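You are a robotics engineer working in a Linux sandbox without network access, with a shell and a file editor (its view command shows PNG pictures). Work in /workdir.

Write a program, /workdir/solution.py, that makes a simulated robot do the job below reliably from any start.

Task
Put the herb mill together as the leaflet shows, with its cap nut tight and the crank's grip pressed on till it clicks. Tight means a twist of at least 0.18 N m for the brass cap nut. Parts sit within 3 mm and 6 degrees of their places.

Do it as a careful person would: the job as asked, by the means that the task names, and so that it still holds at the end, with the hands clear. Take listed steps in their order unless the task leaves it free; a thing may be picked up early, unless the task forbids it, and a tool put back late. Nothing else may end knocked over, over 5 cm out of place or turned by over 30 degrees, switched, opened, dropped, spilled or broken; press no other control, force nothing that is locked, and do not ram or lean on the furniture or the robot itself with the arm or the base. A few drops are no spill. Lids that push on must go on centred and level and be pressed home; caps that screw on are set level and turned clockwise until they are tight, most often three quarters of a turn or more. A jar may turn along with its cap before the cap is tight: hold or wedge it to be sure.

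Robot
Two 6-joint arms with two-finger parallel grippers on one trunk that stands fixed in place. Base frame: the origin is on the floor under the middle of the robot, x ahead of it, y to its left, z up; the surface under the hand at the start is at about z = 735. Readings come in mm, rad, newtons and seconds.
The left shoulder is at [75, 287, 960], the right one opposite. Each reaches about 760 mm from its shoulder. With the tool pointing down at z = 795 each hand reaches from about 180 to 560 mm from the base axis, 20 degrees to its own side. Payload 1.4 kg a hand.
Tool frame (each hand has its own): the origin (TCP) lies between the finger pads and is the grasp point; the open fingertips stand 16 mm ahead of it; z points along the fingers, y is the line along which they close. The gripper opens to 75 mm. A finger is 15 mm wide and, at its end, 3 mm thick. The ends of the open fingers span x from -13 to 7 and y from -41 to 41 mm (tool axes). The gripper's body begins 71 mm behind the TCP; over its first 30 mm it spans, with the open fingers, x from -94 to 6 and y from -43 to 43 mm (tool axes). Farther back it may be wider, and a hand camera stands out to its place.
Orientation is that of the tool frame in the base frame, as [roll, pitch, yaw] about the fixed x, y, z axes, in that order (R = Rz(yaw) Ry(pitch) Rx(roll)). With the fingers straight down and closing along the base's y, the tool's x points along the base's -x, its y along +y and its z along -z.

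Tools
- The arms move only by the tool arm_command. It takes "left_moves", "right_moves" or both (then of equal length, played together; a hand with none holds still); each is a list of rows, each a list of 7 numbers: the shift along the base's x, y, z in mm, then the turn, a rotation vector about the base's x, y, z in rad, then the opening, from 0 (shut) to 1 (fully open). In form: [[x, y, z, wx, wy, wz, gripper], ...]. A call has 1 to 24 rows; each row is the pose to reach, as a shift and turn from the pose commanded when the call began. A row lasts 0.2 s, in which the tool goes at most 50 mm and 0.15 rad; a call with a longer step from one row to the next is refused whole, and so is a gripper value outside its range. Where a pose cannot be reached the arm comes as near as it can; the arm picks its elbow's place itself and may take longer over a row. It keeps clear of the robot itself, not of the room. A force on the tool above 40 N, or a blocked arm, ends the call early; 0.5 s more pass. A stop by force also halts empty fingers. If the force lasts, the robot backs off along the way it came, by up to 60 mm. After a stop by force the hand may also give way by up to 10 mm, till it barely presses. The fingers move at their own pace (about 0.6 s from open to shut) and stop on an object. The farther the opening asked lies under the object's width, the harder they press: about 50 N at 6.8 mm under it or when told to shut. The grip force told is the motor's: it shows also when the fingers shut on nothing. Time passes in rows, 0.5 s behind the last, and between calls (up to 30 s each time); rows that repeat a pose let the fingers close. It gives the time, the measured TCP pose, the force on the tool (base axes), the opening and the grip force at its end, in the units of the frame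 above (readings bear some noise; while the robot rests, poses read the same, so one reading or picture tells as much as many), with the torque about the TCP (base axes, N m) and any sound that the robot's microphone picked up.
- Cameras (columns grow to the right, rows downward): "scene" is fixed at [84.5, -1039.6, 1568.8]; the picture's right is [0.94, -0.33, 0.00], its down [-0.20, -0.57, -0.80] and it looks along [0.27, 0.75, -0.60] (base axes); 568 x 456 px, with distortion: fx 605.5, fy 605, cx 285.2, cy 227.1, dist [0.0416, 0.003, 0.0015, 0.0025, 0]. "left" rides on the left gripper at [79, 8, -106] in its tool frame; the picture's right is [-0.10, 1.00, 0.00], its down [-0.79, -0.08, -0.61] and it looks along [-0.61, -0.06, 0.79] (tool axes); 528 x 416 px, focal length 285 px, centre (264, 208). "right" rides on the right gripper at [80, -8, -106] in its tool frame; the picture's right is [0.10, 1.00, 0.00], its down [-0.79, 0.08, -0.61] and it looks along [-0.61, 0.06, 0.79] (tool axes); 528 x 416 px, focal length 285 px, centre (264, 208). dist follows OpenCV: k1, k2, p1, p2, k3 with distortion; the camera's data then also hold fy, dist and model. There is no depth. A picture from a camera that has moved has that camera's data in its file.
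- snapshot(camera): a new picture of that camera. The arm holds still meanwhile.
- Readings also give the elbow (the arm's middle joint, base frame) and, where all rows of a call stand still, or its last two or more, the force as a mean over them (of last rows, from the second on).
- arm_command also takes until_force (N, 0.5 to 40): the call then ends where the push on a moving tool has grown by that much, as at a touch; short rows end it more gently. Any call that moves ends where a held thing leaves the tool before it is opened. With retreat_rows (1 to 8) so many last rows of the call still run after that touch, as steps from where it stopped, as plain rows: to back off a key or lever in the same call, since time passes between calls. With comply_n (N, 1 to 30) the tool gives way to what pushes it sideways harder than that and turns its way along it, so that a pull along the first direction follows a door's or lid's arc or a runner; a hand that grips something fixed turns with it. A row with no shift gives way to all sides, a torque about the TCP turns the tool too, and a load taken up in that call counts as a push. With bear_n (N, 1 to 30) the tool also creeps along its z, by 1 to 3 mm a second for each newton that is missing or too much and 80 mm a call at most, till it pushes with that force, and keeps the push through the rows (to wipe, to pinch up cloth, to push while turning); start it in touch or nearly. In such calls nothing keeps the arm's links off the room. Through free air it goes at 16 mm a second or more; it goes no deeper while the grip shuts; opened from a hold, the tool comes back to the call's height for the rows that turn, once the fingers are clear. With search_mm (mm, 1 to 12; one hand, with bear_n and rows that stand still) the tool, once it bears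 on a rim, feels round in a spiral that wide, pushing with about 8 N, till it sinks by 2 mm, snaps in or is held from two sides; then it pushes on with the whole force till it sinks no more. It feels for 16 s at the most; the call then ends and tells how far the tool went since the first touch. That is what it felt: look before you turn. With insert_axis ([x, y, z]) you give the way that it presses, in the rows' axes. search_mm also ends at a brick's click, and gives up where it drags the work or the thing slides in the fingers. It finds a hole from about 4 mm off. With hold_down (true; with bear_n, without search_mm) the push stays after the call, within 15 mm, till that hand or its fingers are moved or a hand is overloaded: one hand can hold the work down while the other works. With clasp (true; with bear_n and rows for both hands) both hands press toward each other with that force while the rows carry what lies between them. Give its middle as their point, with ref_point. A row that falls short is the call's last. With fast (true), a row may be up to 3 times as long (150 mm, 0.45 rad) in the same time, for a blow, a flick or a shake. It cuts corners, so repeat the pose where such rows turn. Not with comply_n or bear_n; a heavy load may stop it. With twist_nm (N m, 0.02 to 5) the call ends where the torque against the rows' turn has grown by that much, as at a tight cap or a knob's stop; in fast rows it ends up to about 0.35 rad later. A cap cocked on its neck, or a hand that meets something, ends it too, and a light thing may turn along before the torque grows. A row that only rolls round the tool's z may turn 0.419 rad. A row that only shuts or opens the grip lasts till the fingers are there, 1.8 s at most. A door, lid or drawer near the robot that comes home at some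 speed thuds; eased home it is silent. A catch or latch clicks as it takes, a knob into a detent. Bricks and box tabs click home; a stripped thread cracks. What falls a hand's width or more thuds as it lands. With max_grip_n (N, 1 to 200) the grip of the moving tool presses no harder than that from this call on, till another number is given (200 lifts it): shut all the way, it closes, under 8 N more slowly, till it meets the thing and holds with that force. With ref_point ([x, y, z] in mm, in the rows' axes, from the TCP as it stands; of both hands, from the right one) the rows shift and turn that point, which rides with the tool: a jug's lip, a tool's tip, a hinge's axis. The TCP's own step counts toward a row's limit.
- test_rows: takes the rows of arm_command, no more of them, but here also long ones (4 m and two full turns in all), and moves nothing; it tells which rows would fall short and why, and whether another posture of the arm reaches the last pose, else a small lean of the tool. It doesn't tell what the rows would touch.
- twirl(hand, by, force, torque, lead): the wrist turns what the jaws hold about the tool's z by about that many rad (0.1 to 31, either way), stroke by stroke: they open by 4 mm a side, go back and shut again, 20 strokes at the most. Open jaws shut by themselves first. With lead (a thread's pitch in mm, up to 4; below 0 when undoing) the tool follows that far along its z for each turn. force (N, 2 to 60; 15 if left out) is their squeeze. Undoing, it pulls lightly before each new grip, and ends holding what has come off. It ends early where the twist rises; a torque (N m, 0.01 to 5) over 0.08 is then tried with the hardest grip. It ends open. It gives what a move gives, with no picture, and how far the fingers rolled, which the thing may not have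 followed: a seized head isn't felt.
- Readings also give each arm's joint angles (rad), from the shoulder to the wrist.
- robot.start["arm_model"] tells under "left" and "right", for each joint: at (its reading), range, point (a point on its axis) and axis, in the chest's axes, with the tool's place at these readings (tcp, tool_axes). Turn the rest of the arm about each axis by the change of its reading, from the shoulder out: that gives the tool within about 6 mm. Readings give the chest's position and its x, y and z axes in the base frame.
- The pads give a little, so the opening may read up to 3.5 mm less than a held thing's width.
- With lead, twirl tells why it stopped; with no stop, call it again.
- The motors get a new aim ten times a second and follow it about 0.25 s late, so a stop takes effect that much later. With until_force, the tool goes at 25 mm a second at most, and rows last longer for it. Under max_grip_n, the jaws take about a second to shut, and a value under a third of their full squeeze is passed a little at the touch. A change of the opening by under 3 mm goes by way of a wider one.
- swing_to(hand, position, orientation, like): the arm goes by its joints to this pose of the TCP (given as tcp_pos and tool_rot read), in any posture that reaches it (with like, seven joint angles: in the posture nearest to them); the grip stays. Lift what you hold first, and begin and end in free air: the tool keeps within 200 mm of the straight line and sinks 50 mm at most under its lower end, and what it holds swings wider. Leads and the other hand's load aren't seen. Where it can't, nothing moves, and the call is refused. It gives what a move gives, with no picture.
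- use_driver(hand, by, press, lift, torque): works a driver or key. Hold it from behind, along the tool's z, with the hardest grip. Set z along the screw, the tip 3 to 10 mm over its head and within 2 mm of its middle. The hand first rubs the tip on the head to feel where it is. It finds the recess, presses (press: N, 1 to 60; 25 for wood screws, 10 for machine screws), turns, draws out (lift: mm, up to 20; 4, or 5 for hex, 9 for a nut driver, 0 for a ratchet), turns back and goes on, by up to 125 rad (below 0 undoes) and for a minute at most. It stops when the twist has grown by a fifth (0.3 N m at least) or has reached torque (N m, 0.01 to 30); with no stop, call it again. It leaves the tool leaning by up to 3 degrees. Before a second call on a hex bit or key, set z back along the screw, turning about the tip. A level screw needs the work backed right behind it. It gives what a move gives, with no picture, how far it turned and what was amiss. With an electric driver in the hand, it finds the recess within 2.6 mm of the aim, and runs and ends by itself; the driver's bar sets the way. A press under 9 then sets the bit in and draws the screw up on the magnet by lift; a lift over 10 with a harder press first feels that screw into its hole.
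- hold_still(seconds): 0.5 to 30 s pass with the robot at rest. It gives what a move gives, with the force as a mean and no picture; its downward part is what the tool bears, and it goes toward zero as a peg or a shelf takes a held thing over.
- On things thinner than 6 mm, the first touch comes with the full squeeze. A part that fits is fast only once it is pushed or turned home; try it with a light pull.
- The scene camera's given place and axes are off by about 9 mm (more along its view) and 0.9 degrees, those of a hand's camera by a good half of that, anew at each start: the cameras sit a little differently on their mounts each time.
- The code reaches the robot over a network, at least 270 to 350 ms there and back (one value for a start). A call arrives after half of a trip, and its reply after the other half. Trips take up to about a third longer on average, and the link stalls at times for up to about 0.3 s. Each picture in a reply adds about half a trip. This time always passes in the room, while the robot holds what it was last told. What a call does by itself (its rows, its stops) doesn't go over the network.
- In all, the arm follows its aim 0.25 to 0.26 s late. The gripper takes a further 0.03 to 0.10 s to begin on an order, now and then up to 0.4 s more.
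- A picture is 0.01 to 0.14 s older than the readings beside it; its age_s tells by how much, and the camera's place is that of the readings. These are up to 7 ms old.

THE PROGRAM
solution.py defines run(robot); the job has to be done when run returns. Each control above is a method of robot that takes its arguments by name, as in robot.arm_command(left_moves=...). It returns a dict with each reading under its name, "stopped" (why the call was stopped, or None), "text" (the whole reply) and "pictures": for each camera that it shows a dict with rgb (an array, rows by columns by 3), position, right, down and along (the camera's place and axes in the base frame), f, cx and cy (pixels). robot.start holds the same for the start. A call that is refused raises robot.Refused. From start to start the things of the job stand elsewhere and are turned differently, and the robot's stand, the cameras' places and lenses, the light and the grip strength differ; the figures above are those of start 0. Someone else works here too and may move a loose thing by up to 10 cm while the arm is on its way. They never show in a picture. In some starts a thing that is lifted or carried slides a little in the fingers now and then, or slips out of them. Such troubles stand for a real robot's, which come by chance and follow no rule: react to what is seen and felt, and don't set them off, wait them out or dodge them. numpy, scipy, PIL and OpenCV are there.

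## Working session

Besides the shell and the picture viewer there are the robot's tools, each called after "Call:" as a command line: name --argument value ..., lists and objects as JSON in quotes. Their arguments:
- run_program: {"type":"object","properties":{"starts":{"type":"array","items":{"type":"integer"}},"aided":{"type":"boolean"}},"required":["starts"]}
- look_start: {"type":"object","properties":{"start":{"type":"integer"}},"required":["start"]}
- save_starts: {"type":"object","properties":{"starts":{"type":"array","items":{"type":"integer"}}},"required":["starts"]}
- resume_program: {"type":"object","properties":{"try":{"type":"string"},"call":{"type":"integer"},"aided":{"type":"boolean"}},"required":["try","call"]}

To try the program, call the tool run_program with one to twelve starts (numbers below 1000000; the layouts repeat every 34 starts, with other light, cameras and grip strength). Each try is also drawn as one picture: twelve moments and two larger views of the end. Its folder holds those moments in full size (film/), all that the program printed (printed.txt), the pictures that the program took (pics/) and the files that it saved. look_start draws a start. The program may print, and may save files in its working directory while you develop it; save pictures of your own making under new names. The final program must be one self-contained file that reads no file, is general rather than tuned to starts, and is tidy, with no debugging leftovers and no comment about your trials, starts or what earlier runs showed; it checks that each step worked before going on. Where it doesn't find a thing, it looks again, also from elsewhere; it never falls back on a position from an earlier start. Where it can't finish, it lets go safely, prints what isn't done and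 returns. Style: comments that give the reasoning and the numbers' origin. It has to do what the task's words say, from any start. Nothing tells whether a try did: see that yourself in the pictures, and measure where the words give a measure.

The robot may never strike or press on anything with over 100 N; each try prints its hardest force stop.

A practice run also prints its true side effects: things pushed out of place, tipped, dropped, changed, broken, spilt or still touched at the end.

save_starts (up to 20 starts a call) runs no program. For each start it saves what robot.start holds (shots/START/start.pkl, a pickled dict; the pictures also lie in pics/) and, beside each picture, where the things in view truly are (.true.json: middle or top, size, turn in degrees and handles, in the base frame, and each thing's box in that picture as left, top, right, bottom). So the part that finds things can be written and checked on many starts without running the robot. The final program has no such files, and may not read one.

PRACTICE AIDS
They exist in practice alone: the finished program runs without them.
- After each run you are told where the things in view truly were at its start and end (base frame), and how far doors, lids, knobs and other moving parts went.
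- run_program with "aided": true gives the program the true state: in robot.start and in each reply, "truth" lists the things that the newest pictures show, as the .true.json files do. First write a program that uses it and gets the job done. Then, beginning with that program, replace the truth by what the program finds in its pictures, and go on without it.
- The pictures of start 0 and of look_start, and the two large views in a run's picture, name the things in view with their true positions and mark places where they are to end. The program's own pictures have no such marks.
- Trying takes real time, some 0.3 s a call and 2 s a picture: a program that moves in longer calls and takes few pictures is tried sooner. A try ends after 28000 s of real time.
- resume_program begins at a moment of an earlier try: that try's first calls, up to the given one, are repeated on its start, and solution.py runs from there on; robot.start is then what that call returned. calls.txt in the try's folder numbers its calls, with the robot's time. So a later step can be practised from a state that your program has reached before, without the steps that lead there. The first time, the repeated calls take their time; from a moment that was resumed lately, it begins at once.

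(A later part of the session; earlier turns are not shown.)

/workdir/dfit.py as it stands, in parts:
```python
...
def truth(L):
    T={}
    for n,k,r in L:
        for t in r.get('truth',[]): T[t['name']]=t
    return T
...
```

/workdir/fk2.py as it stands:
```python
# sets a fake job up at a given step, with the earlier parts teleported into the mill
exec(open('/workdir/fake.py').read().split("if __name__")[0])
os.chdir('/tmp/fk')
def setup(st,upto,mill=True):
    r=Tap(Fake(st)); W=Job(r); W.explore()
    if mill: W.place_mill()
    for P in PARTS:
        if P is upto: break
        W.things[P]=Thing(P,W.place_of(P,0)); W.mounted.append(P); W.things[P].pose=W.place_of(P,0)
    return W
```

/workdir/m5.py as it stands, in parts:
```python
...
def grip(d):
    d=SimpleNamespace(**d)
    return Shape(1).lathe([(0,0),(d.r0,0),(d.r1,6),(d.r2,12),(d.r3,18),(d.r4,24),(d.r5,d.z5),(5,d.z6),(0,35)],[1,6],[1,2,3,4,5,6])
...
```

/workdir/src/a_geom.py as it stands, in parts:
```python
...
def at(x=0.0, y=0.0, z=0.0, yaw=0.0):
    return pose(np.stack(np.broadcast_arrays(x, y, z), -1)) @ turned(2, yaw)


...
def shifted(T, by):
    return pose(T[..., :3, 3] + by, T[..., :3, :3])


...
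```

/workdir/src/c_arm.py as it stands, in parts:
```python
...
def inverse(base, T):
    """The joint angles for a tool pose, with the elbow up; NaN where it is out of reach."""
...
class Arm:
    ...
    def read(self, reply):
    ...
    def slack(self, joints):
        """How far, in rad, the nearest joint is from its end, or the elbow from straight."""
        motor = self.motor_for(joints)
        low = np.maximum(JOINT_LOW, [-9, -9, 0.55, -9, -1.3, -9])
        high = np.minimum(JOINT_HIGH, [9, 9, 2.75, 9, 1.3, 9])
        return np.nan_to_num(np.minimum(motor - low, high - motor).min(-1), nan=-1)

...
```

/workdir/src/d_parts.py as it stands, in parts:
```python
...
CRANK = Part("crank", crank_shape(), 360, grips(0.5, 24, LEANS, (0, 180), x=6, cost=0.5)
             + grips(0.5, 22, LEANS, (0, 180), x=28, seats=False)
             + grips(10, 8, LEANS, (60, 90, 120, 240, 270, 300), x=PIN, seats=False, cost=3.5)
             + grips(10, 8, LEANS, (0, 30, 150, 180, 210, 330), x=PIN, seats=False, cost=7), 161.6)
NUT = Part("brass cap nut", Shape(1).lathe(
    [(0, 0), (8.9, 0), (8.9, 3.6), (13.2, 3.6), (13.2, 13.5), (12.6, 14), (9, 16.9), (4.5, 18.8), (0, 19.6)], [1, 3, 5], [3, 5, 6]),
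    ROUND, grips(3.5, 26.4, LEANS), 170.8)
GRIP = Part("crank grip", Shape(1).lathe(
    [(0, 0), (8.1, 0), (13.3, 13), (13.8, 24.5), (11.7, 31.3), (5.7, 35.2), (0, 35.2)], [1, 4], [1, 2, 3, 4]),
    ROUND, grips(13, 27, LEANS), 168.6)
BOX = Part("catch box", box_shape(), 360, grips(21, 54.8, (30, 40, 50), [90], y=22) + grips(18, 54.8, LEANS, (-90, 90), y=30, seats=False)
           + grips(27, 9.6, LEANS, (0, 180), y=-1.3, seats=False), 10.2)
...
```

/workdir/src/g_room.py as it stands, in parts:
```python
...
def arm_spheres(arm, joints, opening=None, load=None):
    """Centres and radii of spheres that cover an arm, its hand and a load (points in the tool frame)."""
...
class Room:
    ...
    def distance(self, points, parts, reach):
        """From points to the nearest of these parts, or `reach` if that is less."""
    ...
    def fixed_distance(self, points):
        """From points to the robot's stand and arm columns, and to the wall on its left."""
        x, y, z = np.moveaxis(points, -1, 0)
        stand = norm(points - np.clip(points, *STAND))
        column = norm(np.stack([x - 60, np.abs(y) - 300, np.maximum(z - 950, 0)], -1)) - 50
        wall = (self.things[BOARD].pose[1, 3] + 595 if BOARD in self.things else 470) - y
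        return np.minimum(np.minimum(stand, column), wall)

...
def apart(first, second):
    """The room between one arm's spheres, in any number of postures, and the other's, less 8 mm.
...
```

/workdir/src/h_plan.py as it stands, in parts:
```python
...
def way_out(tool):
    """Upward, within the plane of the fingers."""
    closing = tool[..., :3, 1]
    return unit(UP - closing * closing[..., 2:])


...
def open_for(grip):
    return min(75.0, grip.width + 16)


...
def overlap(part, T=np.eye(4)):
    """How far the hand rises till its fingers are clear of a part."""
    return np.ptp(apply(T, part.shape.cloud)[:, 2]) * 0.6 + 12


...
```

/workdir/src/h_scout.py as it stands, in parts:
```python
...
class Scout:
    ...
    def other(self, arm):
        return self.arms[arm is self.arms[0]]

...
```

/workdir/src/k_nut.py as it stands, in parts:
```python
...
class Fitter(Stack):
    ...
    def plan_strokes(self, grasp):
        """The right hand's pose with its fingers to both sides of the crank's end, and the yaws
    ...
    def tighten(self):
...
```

```bash
cd /workdir; export OPENBLAS_NUM_THREADS=1; cat >> fk2.py <<'E'
def why(W,arm,J,opening=None,load=None,snug=()):
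    c,r=arm_spheres(arm,J,opening,load); o=W.other(arm)
    d={p.name:round(float((W.room.distance(c,[p],80)-r).min()),1) for p in W.things}
    d['fixed']=round(float((W.room.fixed_distance(c)-r).min()),1); d['table']=round(float((c[:,2]-735-r).min()),1); d['other']=round(float(apart((c,r),arm_spheres(o,o.joints))),1)
    return {k:v for k,v in d.items() if v<4}
def holds_why(W,P,T=None,sel=lambda g:True):
    T=W.things[P].pose if T is None else T
    for a in W.arms:
      for sp in P.spins:
        for k,g in enumerate(P.grips):
            if not sel(g): continue
            t=T@sp@g.tool; J=inverse(a.base,np.array([t,shifted(t,overlap(P,T)*way_out(t)),t@at(z=-70)])); s=a.slack(J)
            if s[0]>-0.15: print(a.hand,k,g.lean,g.width,'slack',s,J[s.argmin()],[why(W,a,j,open_for(g)) if not np.isnan(j).any() else None for j in J])
E
cat > d1.py <<'E'
exec(open('/workdir/fk2.py').read())
np.set_printoptions(precision=2)
W=setup(18,GRIP)
try: W.tighten()
except Trouble: pass
w,arm=W.arms
grasp = next(grip.tool for grip in NUT.grips if grip.lean == 0)
cage,f,l=W.plan_strokes(grasp)
for b in (45,70,95,120): J=inverse(arm.base,cage@at(z=-b)); print(b,J,arm.slack(J),why(W,arm,J))
for st,P in ((0,CRANK),(14,BOX)):
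    W=setup(st,P); print(st,TAP.truth[P.name]); holds_why(W,P)
E
python3 d1.py | cut -c1-220
```

```text
45 [ 1.21  0.6   2.15 -1.07  0.68  0.07] 0.4519062134921623 {}
70 [ 1.25  0.55  2.24 -1.1   0.72  0.08] 0.4211152850601929 {}
95 [ 1.3   0.5   2.32 -1.12  0.77  0.09] 0.39601151570311943 {'fixed': 0.3}
120 [ 1.35  0.45  2.4  -1.14  0.82  0.09] 0.3542596658733097 {'fixed': -21.2}
0 {'name': 'crank', 'centre': [206.0, -70.0, 754.0], 'size': [90.0, 24.0, 26.0], 'yaw': 106.0, 'tilt': 19, 'foot_top_z': [734.0, 774.0], 'box': [177, 258, 205, 288]}
left 10 -20 24 slack [-0.03 -0.09 -1.  ] [-1.35   nan   nan   nan -0.27 -0.14] [{'fixed': -14.0, 'table': 1.9}, {'fixed': -14.8}, None]
left 11 -10 24 slack [0.49 0.41 0.25] [-1.36  1.04  0.92  1.29 -0.29 -0.1 ] [{'fixed': -21.5, 'table': 2.1}, {'fixed': -14.0}, {'fixed': -5.0}]
left 12 0 24 slack [0.82 0.74 0.63] [-1.37  0.78  1.39  0.91 -0.31 -0.06] [{'fixed': -30.0, 'table': 1.1}, {'fixed': -14.0}, {'fixed': -5.0}]
left 13 10 24 slack [1.   1.   0.96] [-1.38  0.58  1.73  0.58 -0.31 -0.01] [{'fixed': -31.3, 'table': 1.2}, {'fixed': -23.4}, {'fixed': -5.0}]
left 14 20 24 slack [0.8  0.82 0.72] [-1.39  0.42  2.03  0.26 -0.31  0.04] [{'fixed': -35.0, 'table': 1.3}, {'fixed': -30.0}, {'fixed': -9.8}]
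left 15 30 24 slack [0.59 0.6  0.45] [-1.39  0.32  2.3  -0.09 -0.3   0.1 ] [{'fixed': -40.6, 'table': 1.4}, {'fixed': -30.0}, {'fixed': -30.0}]
left 16 40 24 slack [0.41 0.41 0.21] [-1.38  0.29  2.54 -0.48 -0.27  0.16] [{'fixed': -48.8, 'table': 1.6}, {'fixed': -30.0}, {'fixed': -30.0}]
left 17 50 24 slack [0.27 0.26 0.02] [-1.35  0.38  2.73 -0.94 -0.22  0.21] [{'fixed': -52.0, 'table': -14.5}, {'fixed': -33.0}, {'fixed': -30.0}]
left 28 -20 22 slack [ 0.24  0.16 -0.15] [-1.35  1.34  0.4   1.69 -0.27 -0.14] [{'work board': 3.5, 'fixed': -18.8, 'table': 0.4}, {'fixed': -20.3}, {'fixed': -10.4, 'other': -0.7}]
left 29 -10 22 slack [0.58 0.51 0.36] [-1.37  0.93  1.14  1.19 -0.29 -0.1 ] [{'work board': 3.6, 'fixed': -27.1, 'table': 0.6}, {'fixed': -18.4}, {'fixed': -5.0}]
left 30 0 22 slack [0.9  0.81 0.7 ] [-1.38  0.7   1.53  0.85 -0.31 -0.06] [{'work board': 2.6, 'fixed': -33.1, 'table': -0.4}, {'fixed': -15.7}, {'fixed': -5.0}]
left 31 10 22 slack [0.91 0.94 0.9 ] [-1.39  0.51  1.85  0.53 -0.31 -0.01] [{'work board': 2.7, 'fixed': -36.3, 'table': -0.3}, {'fixed': -25.3}, {'fixed': -5.0}]
left 32 20 22 slack [0.69 0.71 0.61] [-1.39  0.36  2.14  0.22 -0.31  0.04] [{'work board': 2.8, 'fixed': -38.8, 'table': -0.2}, {'fixed': -30.0}, {'fixed': -11.6}]
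left 33 30 22 slack [0.48 0.5  0.35] [-1.39  0.26  2.4  -0.12 -0.3   0.09] [{'work board': 3.0, 'fixed': -43.0, 'table': -0.1}, {'fixed': -30.0}, {'fixed': -30.0}]
left 34 40 22 slack [0.31 0.32 0.12] [-1.38  0.24  2.63 -0.52 -0.27  0.15] [{'work board': 3.1, 'fixed': -50.6, 'table': 0.0}, {'fixed': -30.0}, {'fixed': -30.0}]
left 35 50 22 slack [ 0.18  0.17 -0.07] [-1.36  0.36  2.82 -1.01 -0.22  0.21] [{'work board': 3.2, 'fixed': -52.0, 'table': -16.3}, {'fixed': -34.8}, {'fixed': -30.0}]
left 36 -30 8 slack [0.24 0.24 0.47] [-1.65  0.76  2.24  0.03 -0.82  1.82] [{'crank': 3.0, 'fixed': -52.0, 'table': -9.2}, {'fixed': -52.0}, {'fixed': -52.0}]
left 37 -20 8 slack [0.2  0.21 0.38] [-1.59  0.67  2.23  0.14 -0.65  1.85] [{'crank': 3.0, 'fixed': -52.0}, {'fixed': -52.0}, {'fixed': -30.5}]
left 38 -10 8 slack [0.16 0.16 0.28] [-1.53  0.62  2.19  0.26 -0.48  1.9 ] [{'crank': 3.3, 'fixed': -52.0}, {'fixed': -40.7}, {'fixed': -14.0}]
left 39 0 8 slack [0.1  0.11 0.17] [-1.45  0.59  2.13  0.39 -0.31  1.96] [{'crank': 3.0, 'fixed': -52.0}, {'fixed': -26.8}, {'fixed': -5.0}]
left 40 10 8 slack [0.04 0.04 0.07] [-1.38  0.58  2.04  0.53 -0.15  2.02] [{'crank': 3.0, 'fixed': -42.3}, {'fixed': -14.0}, {'fixed': -2.0}]
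left 41 20 8 slack [-0.03 -0.03 -0.03] [-1.3   0.48  1.82  0.93  0.    2.09] [{'crank': 3.0, 'fixed': -33.3}, {'fixed': -7.5}, {'fixed': -2.0}]
left 42 30 8 slack [-0.11 -0.11 -0.13] [-1.2   0.58  1.65  1.1   0.14  2.19] [{'crank': 3.0, 'fixed': -25.1}, {'fixed': -5.0}, {'fixed': 1.8}]
left 45 -30 8 slack [0.5  0.5  0.54] [-1.63  0.94  1.79  0.66 -0.8   1.11] [{'crank': 3.0, 'fixed': -52.0, 'table': -9.2}, {'fixed': -52.0}, {'fixed': -52.0}]
left 46 -20 8 slack [0.66 0.66 0.67] [-1.59  0.82  1.89  0.55 -0.64  1.23] [{'crank': 3.0, 'fixed': -52.0}, {'fixed': -52.0}, {'fixed': -30.3}]
left 47 -10 8 slack [0.73 0.73 0.8 ] [-1.53  0.72  1.97  0.48 -0.48  1.33] [{'crank': 3.0, 'fixed': -52.0}, {'fixed': -40.6}, {'fixed': -14.0}]
left 48 0 8 slack [0.63 0.64 0.7 ] [-1.46  0.64  2.02  0.44 -0.31  1.42] [{'crank': 3.0, 'fixed': -52.0}, {'fixed': -26.7}, {'fixed': -5.0}]
left 49 10 8 slack [0.55 0.55 0.58] [-1.38  0.58  2.04  0.44 -0.13  1.51] [{'crank': 3.0, 'fixed': -42.3}, {'fixed': -14.0}, {'fixed': -2.0}]
left 50 20 8 slack [0.46 0.46 0.45] [-1.28  0.37  1.99  0.7   0.05  1.61] [{'crank': 3.0, 'fixed': -33.3}, {'fixed': -7.8}, {'fixed': -2.0}]
left 51 30 8 slack [0.37 0.37 0.32] [-1.15  0.39  1.95  0.76  0.23  1.74] [{'crank': 3.0, 'fixed': -25.1}, {'fixed': -5.0}, {'fixed': 1.6}]
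left 52 40 8 slack [0.26 0.26 0.18] [-1.03  0.45  1.88  0.85  0.4   1.88] [{'crank': 3.0, 'fixed': -14.0}, {'fixed': -5.0}, {}]
left 53 50 8 slack [0.14 0.14 0.02] [-0.92  0.56  1.78  0.98  0.55  2.04] [{'crank': 3.0, 'fixed': -9.2}, {'fixed': -5.0}, {}]
left 54 -30 8 slack [0.43 0.38 0.14] [-1.65  1.12  1.14  1.4  -0.61  0.48] [{'crank': 3.0, 'fixed': -52.0, 'table': -4.6}, {'fixed': -52.0}, {'fixed': -47.9}]
left 55 -20 8 slack [0.67 0.6  0.4 ] [-1.61  0.89  1.43  1.14 -0.53  0.62] [{'crank': 3.0, 'fixed': -52.0}, {'fixed': -51.4}, {'fixed': -21.6}]
left 56 -10 8 slack [0.86 0.8  0.62] [-1.56  0.69  1.66  0.92 -0.43  0.74] [{'crank': 3.0, 'fixed': -52.0}, {'fixed': -36.0}, {'fixed': -14.0}]
left 57 0 8 slack [0.84 0.83 0.81] [-1.49  0.52  1.86  0.73 -0.31  0.86] [{'crank': 3.0, 'fixed': -51.5}, {'fixed': -23.8}, {'fixed': -5.0}]
left 58 10 8 slack [0.7  0.7  0.73] [-1.38  0.49  2.05  0.44 -0.16  1.  ] [{'crank': 3.0, 'fixed': -40.5}, {'fixed': -14.0}, {'fixed': -2.0}]
left 59 20 8 slack [0.59 0.59 0.6 ] [-1.31  0.41  2.15  0.32  0.01  1.08] [{'crank': 3.0, 'fixed': -33.4}, {'fixed': -14.0}, {'fixed': -2.0}]
left 60 30 8 slack [0.51 0.51 0.5 ] [-1.17  0.2   2.25  0.38  0.21  1.21] [{'crank': 3.0, 'fixed': -29.2}, {'fixed': -14.0}, {'fixed': -2.0}]
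left 61 40 8 slack [0.45 0.44 0.44] [-1.03  0.19  2.31  0.32  0.42  1.34] [{'crank': 3.0, 'fixed': -20.7}, {'fixed': -13.0}, {'fixed': 0.5}]
left 62 50 8 slack [0.41 0.41 0.42] [-1.03  0.35  2.34  0.08  0.59  1.32] [{'crank': 3.0, 'fixed': -14.0}, {'fixed': -8.3}, {}]
left 63 -30 8 slack [0.57 0.49 0.33] [-1.04  0.82  1.33  1.21  0.1  -0.79] [{'crank': 3.0, 'fixed': 1.6}, {}, {}]
left 64 -20 8 slack [0.75 0.66 0.52] [-1.11  0.66  1.54  1.03 -0.01 -0.87] [{'crank': 3.0, 'fixed': -11.2}, {}, {}]
left 65 -10 8 slack [0.91 0.81 0.68] [-1.2   0.53  1.73  0.87 -0.15 -0.94] [{'crank': 3.0, 'fixed': -28.0}, {'fixed': -4.9}, {'fixed': 1.0}]
left 66 0 8 slack [0.81 0.84 0.82] [-1.24  0.61  1.94  0.49 -0.29 -0.96] [{'crank': 3.0, 'fixed': -30.0}, {'fixed': -20.1}, {'fixed': -2.0}]
left 67 10 8 slack [0.7  0.73 0.73] [-1.31  0.56  2.05  0.35 -0.45 -1.  ] [{'crank': 3.0, 'fixed': -30.0}, {'fixed': -30.0}, {'fixed': -7.5}]
left 68 20 8 slack [0.6  0.63 0.63] [-1.39  0.54  2.15  0.21 -0.61 -1.04] [{'crank': 3.0, 'fixed': -33.9}, {'fixed': -30.0}, {'fixed': -30.0}]
left 69 30 8 slack [0.51 0.51 0.48] [-1.63  0.4   2.19  0.42 -0.82 -1.29] [{'crank': 3.0, 'fixed': -42.5}, {'fixed': -30.0}, {'fixed': -30.0}]
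left 70 40 8 slack [0.34 0.34 0.3 ] [-1.73  0.48  2.22  0.38 -1.   -1.4 ] [{'crank': 3.0, 'fixed': -52.0, 'table': -16.6}, {'fixed': -30.0}, {'fixed': -30.0}]
left 71 50 8 slack [0.16 0.16 0.12] [-1.81  0.61  2.2   0.4  -1.18 -1.56] [{'crank': 3.0, 'fixed': -52.0, 'table': -42.5}, {'fixed': -42.4, 'table': -14.1}, {'fixed': -43.8, 'table': -15.6}]
left 72 -30 8 slack [0.84 0.85 0.74] [-0.92  0.52  1.83  0.8   0.24 -1.16] [{'crank': 3.0, 'fixed': 1.6}, {}, {}]
left 73 -20 8 slack [0.76 0.77 0.78] [-1.04  0.6   1.98  0.5   0.07 -1.3 ] [{'crank': 3.0, 'fixed': -11.1}, {}, {}]
left 74 -10 8 slack [0.68 0.68 0.66] [-1.15  0.38  1.97  0.69 -0.11 -1.4 ] [{'crank': 3.0, 'fixed': -27.9}, {'fixed': -5.3}, {'fixed': 0.9}]
left 75 0 8 slack [0.6  0.6  0.53] [-1.28  0.37  1.99  0.68 -0.3  -1.53] [{'crank': 3.0, 'fixed': -30.0}, {'fixed': -20.0}, {'fixed': -2.0}]
left 76 10 8 slack [0.5 0.5 0.4] [-1.4   0.4   1.98  0.72 -0.48 -1.66] [{'crank': 3.0, 'fixed': -30.0}, {'fixed': -30.0}, {'fixed': -7.3}]
left 77 20 8 slack [0.39 0.39 0.24] [-1.52  0.49  1.93  0.8  -0.65 -1.82] [{'crank': 3.0, 'fixed': -33.9}, {'fixed': -30.0}, {'fixed': -30.0}]
left 78 30 8 slack [0.26 0.26 0.05] [-1.62  0.61  1.84  0.93 -0.8  -2.01] [{'crank': 3.0, 'fixed': -42.5}, {'fixed': -30.0}, {'fixed': -30.0}]
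left 79 40 8 slack [ 0.08  0.08 -0.17] [-1.7   0.78  1.7   1.12 -0.92 -2.23] [{'crank': 3.0, 'fixed': -52.0, 'table': -16.4}, {'fixed': -30.0}, {'fixed': -30.0}]
left 81 -30 8 slack [0.35 0.34 0.41] [-0.95  0.39  2.32  0.17  0.27 -1.71] [{'crank': 3.0, 'fixed': -4.9}, {'fixed': -9.3}, {}]
left 82 -20 8 slack [0.26 0.26 0.28] [-1.04  0.35  2.29  0.25  0.07 -1.8 ] [{'crank': 3.0, 'fixed': -14.0}, {'fixed': -14.0}, {'fixed': -2.0}]
left 83 -10 8 slack [0.17 0.16 0.14] [-1.16  0.23  2.21  0.51 -0.12 -1.92] [{'crank': 3.3, 'fixed': -22.8}, {'fixed': -14.0}, {'fixed': -2.0}]
left 84 0 8 slack [ 0.06  0.05 -0.01] [-1.29  0.31  2.1   0.64 -0.3  -2.06] [{'crank': 3.0, 'fixed': -30.0}, {'fixed': -14.0}, {'fixed': -3.9}]
left 85 10 8 slack [-0.06 -0.07 -0.16] [-1.4   0.42  1.95  0.82 -0.45 -2.22] [{'crank': 3.0, 'fixed': -30.4}, {'fixed': -30.0}, {'fixed': -5.0}]
left 108 -30 8 slack [ 0.17  0.12 -0.2 ] [-1.5   1.34  0.59  1.73 -0.43  0.13] [{'crank': 3.0, 'fixed': -52.0}, {'fixed': -52.0}, {'fixed': -32.3}]
left 109 -20 8 slack [0.47 0.41 0.21] [-1.49  1.    1.14  1.33 -0.41  0.21] [{'crank': 3.0, 'fixed': -52.0}, {'fixed': -40.4}, {'fixed': -14.0}]
left 110 -10 8 slack [0.75 0.67 0.51] [-1.48  0.76  1.5   1.03 -0.37  0.3 ] [{'crank': 3.0, 'fixed': -52.0}, {'fixed': -27.6}, {'fixed': -8.7}]
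left 111 0 8 slack [0.91 0.91 0.78] [-1.45  0.55  1.79  0.76 -0.31  0.39] [{'crank': 3.0, 'fixed': -45.4}, {'fixed': -18.3}, {'fixed': -5.0}]
left 112 10 8 slack [0.7  0.71 0.71] [-1.36  0.58  2.05  0.29 -0.22  0.52] [{'crank': 3.7, 'fixed': -37.5}, {'fixed': -14.0}, {'fixed': -5.0}]
left 113 20 8 slack [0.52 0.52 0.48] [-1.34  0.21  2.27  0.27 -0.12  0.56] [{'crank': 3.0, 'fixed': -33.5}, {'fixed': -14.0}, {'fixed': -5.0}]
left 114 30 8 slack [0.35 0.35 0.27] [-1.26  0.09  2.48  0.04  0.01  0.65] [{'crank': 3.0, 'fixed': -33.6}, {'fixed': -14.0}, {'fixed': -5.0}]
left 115 40 8 slack [0.21 0.21 0.09] [-1.15  0.03  2.66 -0.21  0.19  0.73] [{'crank': 3.0, 'fixed': -37.2}, {'fixed': -14.0}, {'fixed': -10.3}]
left 116 50 8 slack [ 0.1   0.08 -0.05] [-1.01  0.07  2.8  -0.49  0.4   0.8 ] [{'work board': 3.8, 'crank': 3.0, 'fixed': -38.4}, {'fixed': -18.4}, {'fixed': -14.0}]
left 117 -30 8 slack [ 0.12  0.05 -1.  ] [-1.34   nan   nan   nan -0.25 -0.18] [{'crank': 3.4, 'fixed': -25.5}, {'fixed': -28.4}, None]
left 118 -20 8 slack [0.43 0.35 0.16] [-1.36  1.    1.06  1.38 -0.27 -0.15] [{'crank': 3.3, 'fixed': -32.2}, {'fixed': -24.4}, {'fixed': -8.5}]
left 119 -10 8 slack [0.71 0.63 0.48] [-1.38  0.75  1.45  1.06 -0.29 -0.11] [{'crank': 3.2, 'fixed': -38.2}, {'fixed': -17.1}, {'fixed': -5.0}]
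left 120 0 8 slack [0.93 0.9  0.77] [-1.39  0.54  1.77  0.77 -0.31 -0.07] [{'crank': 3.1, 'fixed': -37.9}, {'fixed': -14.0}, {'fixed': -5.0}]
left 121 10 8 slack [0.7  0.73 0.7 ] [-1.34  0.57  2.05  0.26 -0.3   0.03] [{'crank': 3.8, 'fixed': -34.0}, {'fixed': -19.7}, {'fixed': -5.0}]
left 122 20 8 slack [0.49 0.51 0.44] [-1.41  0.21  2.31  0.2  -0.32  0.02] [{'fixed': -33.7}, {'fixed': -30.0}, {'fixed': -6.0}]
left 123 30 8 slack [0.3  0.32 0.19] [-1.42  0.1   2.56 -0.13 -0.32  0.07] [{'crank': 3.7, 'fixed': -37.4}, {'fixed': -30.0}, {'fixed': -30.0}]
left 124 40 8 slack [ 0.13  0.14 -0.04] [-1.41  0.08  2.79 -0.52 -0.29  0.13] [{'crank': 3.5, 'fixed': -45.0}, {'fixed': -30.0}, {'fixed': -30.0}]
left 125 50 8 slack [ 0.   -0.01 -0.24] [-1.38  0.25  2.99 -1.07 -0.24  0.2 ] [{'crank': 3.5, 'fixed': -52.0, 'table': -10.7}, {'fixed': -30.0}, {'fixed': -30.0}]
left 126 -30 8 slack [ 0.27  0.19 -0.03] [-1.18  1.13  0.8   1.57 -0.07 -0.47] [{'crank': 3.0, 'fixed': -4.7}, {'fixed': -8.9}, {}]
left 127 -20 8 slack [0.53 0.44 0.28] [-1.23  0.87  1.22  1.26 -0.13 -0.5 ] [{'crank': 3.0, 'fixed': -14.0}, {'fixed': -14.0}, {'fixed': -2.0}]
left 128 -10 8 slack [0.77 0.68 0.54] [-1.28  0.67  1.54  1.   -0.21 -0.52] [{'crank': 3.0, 'fixed': -23.1}, {'fixed': -14.0}, {'fixed': -2.0}]
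left 129 0 8 slack [0.89 0.91 0.79] [-1.34  0.51  1.8   0.76 -0.3  -0.54] [{'crank': 3.0, 'fixed': -30.0}, {'fixed': -14.0}, {'fixed': -3.8}]
left 130 10 8 slack [0.7  0.74 0.71] [-1.32  0.57  2.05  0.28 -0.39 -0.47] [{'crank': 3.7, 'fixed': -30.3}, {'fixed': -30.0}, {'fixed': -5.0}]
left 131 20 8 slack [0.52 0.55 0.49] [-1.48  0.27  2.26  0.28 -0.52 -0.56] [{'crank': 3.0, 'fixed': -33.8}, {'fixed': -30.0}, {'fixed': -26.0}]
left 132 30 8 slack [0.35 0.38 0.29] [-1.56  0.22  2.46 -0.   -0.64 -0.56] [{'crank': 3.0, 'fixed': -40.6}, {'fixed': -30.0}, {'fixed': -30.0}]
left 133 40 8 slack [0.21 0.23 0.11] [-1.64  0.24  2.64 -0.34 -0.77 -0.52] [{'crank': 3.0, 'fixed': -51.3, 'table': -5.4}, {'fixed': -30.0}, {'fixed': -30.0}]
left 134 50 8 slack [ 0.1   0.1  -0.04] [-1.72  0.4   2.78 -0.81 -0.91 -0.44] [{'crank': 3.0, 'fixed': -52.0, 'table': -30.9}, {'fixed': -37.7, 'table': -3.2}, {'fixed': -34.4, 'table': 0.2}]
right 0 -30 24 slack [0.69 0.61 0.41] [ 1.43  0.78  1.73  1.13  0.47 -0.21] [{'fixed': -52.0, 'table': 1.2}, {'fixed': -52.0}, {'fixed': -32.9}]
right 1 -20 24 slack [0.66 0.65 0.63] [ 1.41  0.56  1.96  0.91  0.44 -0.31] [{'fixed': -52.0, 'table': 1.0}, {'fixed': -44.6}, {'fixed': -14.0}]
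right 2 -10 24 slack [0.48 0.48 0.57] [ 1.31  0.43  2.27  0.52  0.39 -0.49] [{'fixed': -52.0, 'table': 0.9}, {'fixed': -31.8}, {'fixed': -13.1}]
right 3 0 24 slack [0.31 0.31 0.37] [ 1.23  0.4   2.44  0.2   0.29 -0.62] [{'fixed': -49.3, 'table': 0.8}, {'fixed': -22.3}, {'fixed': -5.0}]
right 4 10 24 slack [0.16 0.16 0.19] [ 1.17  0.28  2.59  0.01  0.17 -0.72] [{'fixed': -40.5, 'table': 1.8}, {'fixed': -14.2}, {'fixed': -5.0}]
right 5 20 24 slack [0.02 0.03 0.03] [ 1.07  0.2   2.73 -0.18  0.02 -0.82] [{'fixed': -34.6, 'table': 1.7}, {'fixed': -14.0}, {'fixed': -5.0}]
right 6 30 24 slack [-0.09 -0.09 -0.1 ] [ 0.89 -0.35  2.85  0.15 -0.2  -0.98] [{'fixed': -30.6, 'table': 1.6}, {'fixed': -14.0}, {'fixed': -5.0}]
right 11 -10 24 slack [-0.09 -0.09 -0.08] [ 0.84  0.17  2.84 -0.17  0.08  2.11] [{'fixed': -21.5, 'table': 2.1}, {'fixed': -14.0}, {'fixed': -5.0}]
right 18 -30 22 slack [0.62 0.55 0.34] [ 1.45  0.84  1.61  1.19  0.46 -0.18] [{'work board': 2.7, 'fixed': -52.0, 'table': -0.3}, {'fixed': -52.0}, {'fixed': -34.7}]
right 19 -20 22 slack [0.76 0.75 0.57] [ 1.43  0.63  1.86  0.97  0.43 -0.28] [{'work board': 2.6, 'fixed': -52.0, 'table': -0.5}, {'fixed': -46.5}, {'fixed': -14.0}]
right 20 -10 22 slack [0.57 0.57 0.66] [ 1.34  0.49  2.18  0.56  0.38 -0.45] [{'work board': 2.4, 'fixed': -52.0, 'table': -0.6}, {'fixed': -33.6}, {'fixed': -14.0}]
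right 21 0 22 slack [0.4  0.4  0.45] [ 1.28  0.46  2.35  0.24  0.3  -0.57] [{'work board': 2.3, 'fixed': -51.2, 'table': -0.7}, {'fixed': -24.1}, {'fixed': -5.0}]
right 22 10 22 slack [0.23 0.24 0.25] [ 1.22  0.34  2.51  0.04  0.19 -0.67] [{'work board': 3.3, 'fixed': -43.2, 'table': 0.3}, {'fixed': -16.0}, {'fixed': -5.0}]
right 23 20 22 slack [0.09 0.09 0.08] [ 1.16 -0.14  2.67  0.22  0.05 -0.74] [{'work board': 3.2, 'fixed': -38.5, 'table': 0.2}, {'fixed': -14.0}, {'fixed': -5.0}]
right 24 30 22 slack [-0.04 -0.04 -0.07] [ 0.99 -0.27  2.82  0.09 -0.15 -0.89] [{'work board': 3.1, 'fixed': -35.6, 'table': 0.0}, {'fixed': -14.0}, {'fixed': -5.0}]
right 25 40 22 slack [-0.14 -0.14 -0.18] [ 0.77 -0.31  2.93 -0.03 -0.4  -1.06] [{'work board': 3.0, 'fixed': -32.4, 'table': -0.1}, {'fixed': -14.7}, {'fixed': -14.0}]
right 28 -20 22 slack [-0.13 -0.13 -0.13] [ 0.82  0.05  2.88 -0.17 -0.07  2.09] [{'work board': 3.5, 'fixed': -18.8, 'table': 0.4}, {'fixed': -20.3}, {'fixed': -10.4}]
right 29 -10 22 slack [-0.14 -0.17 -0.18] [ 0.98 -0.22  2.76  0.32  0.12  2.24] [{'work board': 3.6, 'fixed': -27.1, 'table': 0.6}, {'fixed': -18.4}, {'fixed': -5.0}]
right 36 -30 8 slack [0.51 0.51 0.56] [ 1.65  0.81  2.13  0.47  0.79 -1.1 ] [{'crank': 3.0, 'fixed': -52.0, 'table': -9.2}, {'fixed': -52.0}, {'fixed': -52.0}]
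right 37 -20 8 slack [0.52 0.51 0.61] [ 1.6   0.57  2.24  0.47  0.64 -1.23] [{'crank': 3.0, 'fixed': -52.0}, {'fixed': -52.0}, {'fixed': -30.5}]
right 38 -10 8 slack [0.45 0.45 0.52] [ 1.52  0.57  2.29  0.31  0.48 -1.35] [{'crank': 3.3, 'fixed': -52.0}, {'fixed': -40.7}, {'fixed': -14.0}]
right 39 0 8 slack [0.41 0.42 0.47] [ 1.43  0.48  2.34  0.28  0.31 -1.46] [{'crank': 3.0, 'fixed': -52.0}, {'fixed': -26.8}, {'fixed': -5.0}]
right 40 10 8 slack [0.39 0.41 0.46] [ 1.33  0.41  2.35  0.3   0.13 -1.56] [{'crank': 3.0, 'fixed': -42.3}, {'fixed': -14.0}, {'fixed': -2.0}]
right 41 20 8 slack [0.39 0.39 0.38] [ 1.21  0.16  2.27  0.65 -0.05 -1.68] [{'crank': 3.0, 'fixed': -33.3}, {'fixed': -7.5}, {'fixed': -2.0}]
right 42 30 8 slack [0.27 0.27 0.21] [ 1.06  0.19  2.21  0.72 -0.23 -1.84] [{'crank': 3.0, 'fixed': -25.1}, {'fixed': -5.0}, {'fixed': 1.8}]
right 43 40 8 slack [0.15 0.14 0.05] [ 0.92  0.28  2.12  0.83 -0.39 -2.01] [{'crank': 3.0, 'fixed': -14.0}, {'fixed': -5.0}, {}]
right 44 50 8 slack [ 0.   -0.   -0.13] [ 0.8   0.42  2.    0.97 -0.52 -2.19] [{'crank': 3.0, 'fixed': -9.0}, {'fixed': -5.0}, {}]
right 45 -30 8 slack [0.21 0.2  0.27] [ 1.67  0.54  2.54 -0.02  0.82 -1.79] [{'crank': 3.0, 'fixed': -52.0, 'table': -9.2}, {'fixed': -52.0}, {'fixed': -52.0}]
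right 46 -20 8 slack [0.21 0.21 0.27] [ 1.6   0.56  2.53 -0.03  0.65 -1.85] [{'crank': 3.0, 'fixed': -52.0}, {'fixed': -52.0}, {'fixed': -30.3}]
right 47 -10 8 slack [0.14 0.14 0.29] [ 1.51  0.47  2.5   0.1   0.48 -1.92] [{'crank': 3.0, 'fixed': -52.0}, {'fixed': -40.6}, {'fixed': -14.0}]
right 48 0 8 slack [0.07 0.07 0.15] [ 1.42  0.42  2.44  0.23  0.31 -1.99] [{'crank': 3.0, 'fixed': -52.0}, {'fixed': -26.7}, {'fixed': -5.0}]
right 49 10 8 slack [-0.01 -0.01  0.03] [ 1.33  0.41  2.35  0.39  0.15 -2.07] [{'crank': 3.0, 'fixed': -42.3}, {'fixed': -14.0}, {'fixed': -2.0}]
right 50 20 8 slack [-0.1  -0.09 -0.1 ] [ 1.24  0.44  2.25  0.55  0.01 -2.16] [{'crank': 3.0, 'fixed': -33.3}, {'fixed': -7.8}, {'fixed': -2.0}]
right 63 -30 8 slack [0.59 0.6  0.68] [ 0.84  0.54  2.16  0.48 -0.23  1.08] [{'crank': 3.0, 'fixed': 1.6}, {}, {}]
right 64 -20 8 slack [0.51 0.53 0.58] [ 0.93  0.45  2.24  0.4  -0.07  1.18] [{'crank': 3.0, 'fixed': -11.2}, {}, {}]
right 65 -10 8 slack [0.44 0.46 0.51] [1.03 0.4  2.3  0.33 0.1  1.27] [{'crank': 3.0, 'fixed': -28.0}, {'fixed': -4.9}, {'fixed': 1.0}]
right 66 0 8 slack [0.4  0.42 0.47] [1.13 0.37 2.35 0.29 0.28 1.37] [{'crank': 3.0, 'fixed': -30.0}, {'fixed': -20.1}, {'fixed': -2.0}]
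right 67 10 8 slack [0.39 0.41 0.45] [1.24 0.38 2.36 0.29 0.47 1.48] [{'crank': 3.0, 'fixed': -30.0}, {'fixed': -30.0}, {'fixed': -7.5}]
right 68 20 8 slack [0.4  0.42 0.26] [1.51 0.27 2.25 0.68 0.65 1.8 ] [{'crank': 3.0, 'fixed': -33.9}, {'fixed': -30.0}, {'fixed': -30.0}]
right 69 30 8 slack [0.3  0.3  0.04] [1.63 0.41 2.17 0.81 0.8  2.02] [{'crank': 3.0, 'fixed': -42.5}, {'fixed': -30.0}, {'fixed': -30.0}]
right 70 40 8 slack [ 0.1   0.1  -0.21] [1.73 0.6  2.05 0.99 0.91 2.27] [{'crank': 3.0, 'fixed': -52.0, 'table': -16.6}, {'fixed': -30.0}, {'fixed': -30.0}]
right 72 -30 8 slack [0.72 0.63 0.47] [ 0.95  0.62  1.68  1.07 -0.08  0.7 ] [{'crank': 3.0, 'fixed': 1.6}, {}, {}]
right 73 -20 8 slack [0.76 0.79 0.64] [1.03 0.46 1.87 0.91 0.03 0.78] [{'crank': 3.0, 'fixed': -11.1}, {}, {}]
right 74 -10 8 slack [0.63 0.66 0.71] [1.09 0.5  2.12 0.49 0.15 0.83] [{'crank': 3.0, 'fixed': -27.9}, {'fixed': -5.3}, {'fixed': 0.9}]
right 75 0 8 slack [0.5  0.54 0.56] [1.16 0.43 2.25 0.34 0.29 0.88] [{'crank': 3.0, 'fixed': -30.0}, {'fixed': -20.0}, {'fixed': -2.0}]
right 76 10 8 slack [0.39 0.42 0.43] [1.25 0.38 2.36 0.19 0.44 0.93] [{'crank': 3.0, 'fixed': -30.0}, {'fixed': -30.0}, {'fixed': -7.3}]
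right 77 20 8 slack [0.29 0.32 0.34] [1.34 0.37 2.46 0.04 0.6  0.98] [{'crank': 3.0, 'fixed': -33.9}, {'fixed': -30.0}, {'fixed': -30.0}]
right 78 30 8 slack [0.21 0.24 0.27] [ 1.44  0.4   2.53 -0.11  0.78  1.02] [{'crank': 3.0, 'fixed': -42.5}, {'fixed': -30.0}, {'fixed': -30.0}]
right 79 40 8 slack [0.16 0.18 0.25] [ 1.53  0.47  2.59 -0.27  0.96  1.05] [{'crank': 3.0, 'fixed': -52.0, 'table': -16.4}, {'fixed': -30.0}, {'fixed': -30.0}]
right 80 50 8 slack [0.12 0.13 0.14] [ 1.61  0.59  2.62 -0.46  1.14  1.05] [{'crank': 3.0, 'fixed': -52.0, 'table': -42.2}, {'fixed': -42.3, 'table': -13.9}, {'fixed': -43.6, 'table': -15.2}]
right 81 -30 8 slack [0.5  0.42 0.24] [1.13 0.83 1.38 1.3  0.09 0.41] [{'crank': 3.0, 'fixed': -4.9}, {'fixed': -9.3}, {'other': -24.7}]
right 82 -20 8 slack [0.72 0.63 0.47] [1.17 0.63 1.65 1.07 0.15 0.44] [{'crank': 3.0, 'fixed': -14.0}, {'fixed': -14.0}, {'fixed': -2.0, 'other': -1.5}]
right 83 -10 8 slack [0.75 0.79 0.69] [1.22 0.45 1.89 0.86 0.22 0.46] [{'crank': 3.3, 'fixed': -22.8}, {'fixed': -14.0}, {'fixed': -2.0}]
right 84 0 8 slack [0.57 0.61 0.63] [1.22 0.48 2.18 0.37 0.29 0.42] [{'crank': 3.0, 'fixed': -30.0}, {'fixed': -14.0}, {'fixed': -3.9}]
right 85 10 8 slack [0.39 0.43 0.41] [1.27 0.39 2.36 0.13 0.37 0.41] [{'crank': 3.0, 'fixed': -30.4}, {'fixed': -30.0}, {'fixed': -5.0}]
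right 86 20 8 slack [0.22 0.26 0.21] [1.45 0.04 2.54 0.21 0.51 0.53] [{'crank': 3.0, 'fixed': -33.8}, {'fixed': -30.0}, {'fixed': -25.3}]
right 87 30 8 slack [0.06 0.09 0.02] [ 1.55 -0.02  2.73 -0.04  0.64  0.55] [{'crank': 3.0, 'fixed': -40.5}, {'fixed': -30.0}, {'fixed': -30.0}]
right 88 40 8 slack [-0.08 -0.06 -0.15] [ 1.67  0.04  2.9  -0.37  0.79  0.55] [{'crank': 3.0, 'fixed': -51.1, 'table': -4.8}, {'fixed': -30.0}, {'fixed': -30.0}]
right 90 -30 8 slack [0.46 0.39 0.18] [ 1.49  0.97  1.34  1.36  0.44 -0.14] [{'fixed': -52.0}, {'fixed': -52.0}, {'fixed': -29.1}]
right 91 -20 8 slack [0.7  0.62 0.44] [ 1.48  0.74  1.63  1.1   0.41 -0.23] [{'fixed': -52.0}, {'fixed': -40.9}, {'fixed': -14.0}]
right 92 -10 8 slack [0.76 0.76 0.68] [ 1.46  0.53  1.88  0.87  0.37 -0.32] [{'fixed': -52.0}, {'fixed': -28.0}, {'fixed': -9.3}]
right 93 0 8 slack [0.57 0.57 0.63] [ 1.35  0.53  2.18  0.37  0.3  -0.49] [{'crank': 3.3, 'fixed': -45.7}, {'fixed': -18.5}, {'fixed': -5.0}]
right 94 10 8 slack [0.39 0.4  0.41] [ 1.31  0.41  2.35  0.15  0.21 -0.58] [{'crank': 3.4, 'fixed': -37.6}, {'fixed': -14.0}, {'fixed': -5.0}]
right 95 20 8 slack [0.23 0.24 0.22] [ 1.28 -0.02  2.53  0.24  0.1  -0.63] [{'crank': 3.5, 'fixed': -33.5}, {'fixed': -14.0}, {'fixed': -5.0}]
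right 96 30 8 slack [0.09 0.09 0.04] [ 1.15 -0.15  2.71  0.06 -0.06 -0.74] [{'crank': 3.5, 'fixed': -33.4}, {'fixed': -14.0}, {'fixed': -5.0}]
right 97 40 8 slack [-0.04 -0.04 -0.11] [ 0.99 -0.22  2.86 -0.12 -0.28 -0.87] [{'crank': 3.7, 'fixed': -36.9}, {'fixed': -14.0}, {'fixed': -9.6}]
right 98 50 8 slack [-0.13 -0.15 -0.22] [ 0.78 -0.17  2.97 -0.32 -0.55 -1.  ] [{'fixed': -38.0}, {'fixed': -18.0}, {'fixed': -14.0}]
right 99 -30 8 slack [0.64 0.6  0.38] [ 1.66  0.88  1.62  1.16  0.6  -0.47] [{'crank': 3.7, 'fixed': -52.0, 'table': -4.9}, {'fixed': -52.0}, {'fixed': -48.9}]
right 100 -20 8 slack [0.74 0.74 0.59] [ 1.62  0.67  1.84  0.95  0.53 -0.61] [{'fixed': -52.0}, {'fixed': -51.7}, {'fixed': -22.1}]
right 101 -10 8 slack [0.64 0.63 0.73] [ 1.48  0.54  2.12  0.58  0.44 -0.84] [{'crank': 3.8, 'fixed': -52.0}, {'fixed': -36.3}, {'fixed': -14.0}]
right 102 0 8 slack [0.5  0.5  0.56] [ 1.42  0.41  2.25  0.44  0.31 -0.95] [{'crank': 3.0, 'fixed': -51.7}, {'fixed': -23.9}, {'fixed': -5.0}]
right 103 10 8 slack [0.39 0.4  0.43] [ 1.33  0.41  2.35  0.21  0.15 -1.06] [{'crank': 3.0, 'fixed': -40.6}, {'fixed': -14.0}, {'fixed': -2.1}]
right 104 20 8 slack [0.31 0.31 0.33] [ 1.23  0.33  2.44  0.12 -0.03 -1.16] [{'crank': 3.0, 'fixed': -33.4}, {'fixed': -14.0}, {'fixed': -2.0}]
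right 105 30 8 slack [0.24 0.25 0.27] [ 1.12  0.29  2.5   0.05 -0.22 -1.27] [{'crank': 3.0, 'fixed': -29.1}, {'fixed': -14.0}, {'fixed': -2.0}]
right 106 40 8 slack [0.21 0.21 0.24] [ 1.    0.29  2.54  0.01 -0.42 -1.37] [{'crank': 3.0, 'fixed': -20.5}, {'fixed': -12.7}, {'fixed': 0.7}]
right 107 50 8 slack [0.21 0.21 0.27] [ 0.88  0.2   2.54  0.14 -0.63 -1.49] [{'crank': 3.0, 'fixed': -14.0}, {'fixed': -7.9}, {}]
right 117 -30 8 slack [-0.11 -0.13 -0.17] [ 0.77 -0.17  2.91 -0.07 -0.25  2.06] [{'crank': 3.4, 'fixed': -25.5}, {'fixed': -28.4}, {'fixed': -14.0}]
right 126 -30 8 slack [0.23 0.22 0.25] [ 0.79  0.25  2.53  0.16 -0.3   1.54] [{'crank': 3.0, 'fixed': -4.7}, {'fixed': -8.9}, {}]
right 127 -20 8 slack [0.22 0.22 0.25] [ 0.9   0.32  2.53  0.07 -0.1   1.66] [{'crank': 3.0, 'fixed': -14.0}, {'fixed': -14.0}, {'fixed': -2.0}]
right 128 -10 8 slack [0.25 0.25 0.26] [1.02 0.3  2.5  0.14 0.09 1.77] [{'crank': 3.0, 'fixed': -23.1}, {'fixed': -14.0}, {'fixed': -2.0}]
right 129 0 8 slack [0.16 0.15 0.08] [1.21 0.08 2.38 0.57 0.29 1.98] [{'crank': 3.0, 'fixed': -30.0}, {'fixed': -14.0}, {'fixed': -3.8}]
right 130 10 8 slack [ 0.01  0.   -0.11] [1.36 0.2  2.26 0.72 0.45 2.17] [{'crank': 3.7, 'fixed': -30.3}, {'fixed': -30.0}, {'fixed': -5.0}]
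right 135 -30 8 slack [0.4  0.33 0.13] [1.31 0.96 1.24 1.41 0.27 0.14] [{'crank': 3.7, 'fixed': -26.2}, {'fixed': -29.1}, {'fixed': -14.0}]
right 136 -20 8 slack [0.65 0.57 0.4 ] [1.33 0.73 1.56 1.14 0.28 0.11] [{'fixed': -32.5}, {'fixed': -25.1}, {'fixed': -9.4}]
right 137 -10 8 slack [0.8  0.81 0.65] [1.34 0.52 1.84 0.9  0.3  0.07] [{'crank': 3.8, 'fixed': -38.7}, {'fixed': -17.6}, {'fixed': -5.0}]
right 138 0 8 slack [0.59 0.62 0.65] [ 1.29  0.52  2.16  0.38  0.3  -0.04] [{'crank': 3.0, 'fixed': -38.2}, {'fixed': -14.0}, {'fixed': -5.0}]
right 139 10 8 slack [0.39 0.42 0.41] [ 1.29  0.4   2.36  0.12  0.29 -0.09] [{'crank': 3.0, 'fixed': -34.1}, {'fixed': -19.1}, {'fixed': -5.0}]
right 140 20 8 slack [0.2  0.22 0.17] [ 1.37 -0.02  2.58  0.16  0.3  -0.07] [{'crank': 3.0, 'fixed': -33.7}, {'fixed': -30.0}, {'fixed': -5.1}]
right 141 30 8 slack [ 0.02  0.04 -0.06] [ 1.36 -0.16  2.81 -0.12  0.28 -0.13] [{'crank': 3.0, 'fixed': -37.2}, {'fixed': -30.0}, {'fixed': -30.0}]
right 142 40 8 slack [-0.14 -0.13 -0.29] [ 1.33 -0.21  3.04 -0.49  0.24 -0.19] [{'crank': 3.0, 'fixed': -44.7}, {'fixed': -30.0}, {'fixed': -30.0}]
14 {'name': 'catch box', 'centre': [628.0, -112.0, 761.0], 'size': [68.0, 107.0, 39.0], 'yaw': 178.0, 'tilt': 11, 'foot_top_z': [735.0, 786.0], 'box': [337, 267, 382, 322]}
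right 38 50 9.6 slack [0.42 0.36 0.7 ] [0.42 1.08 0.91 0.53 0.29 0.36] [{'catch box': -0.4}, {}, {}]
```

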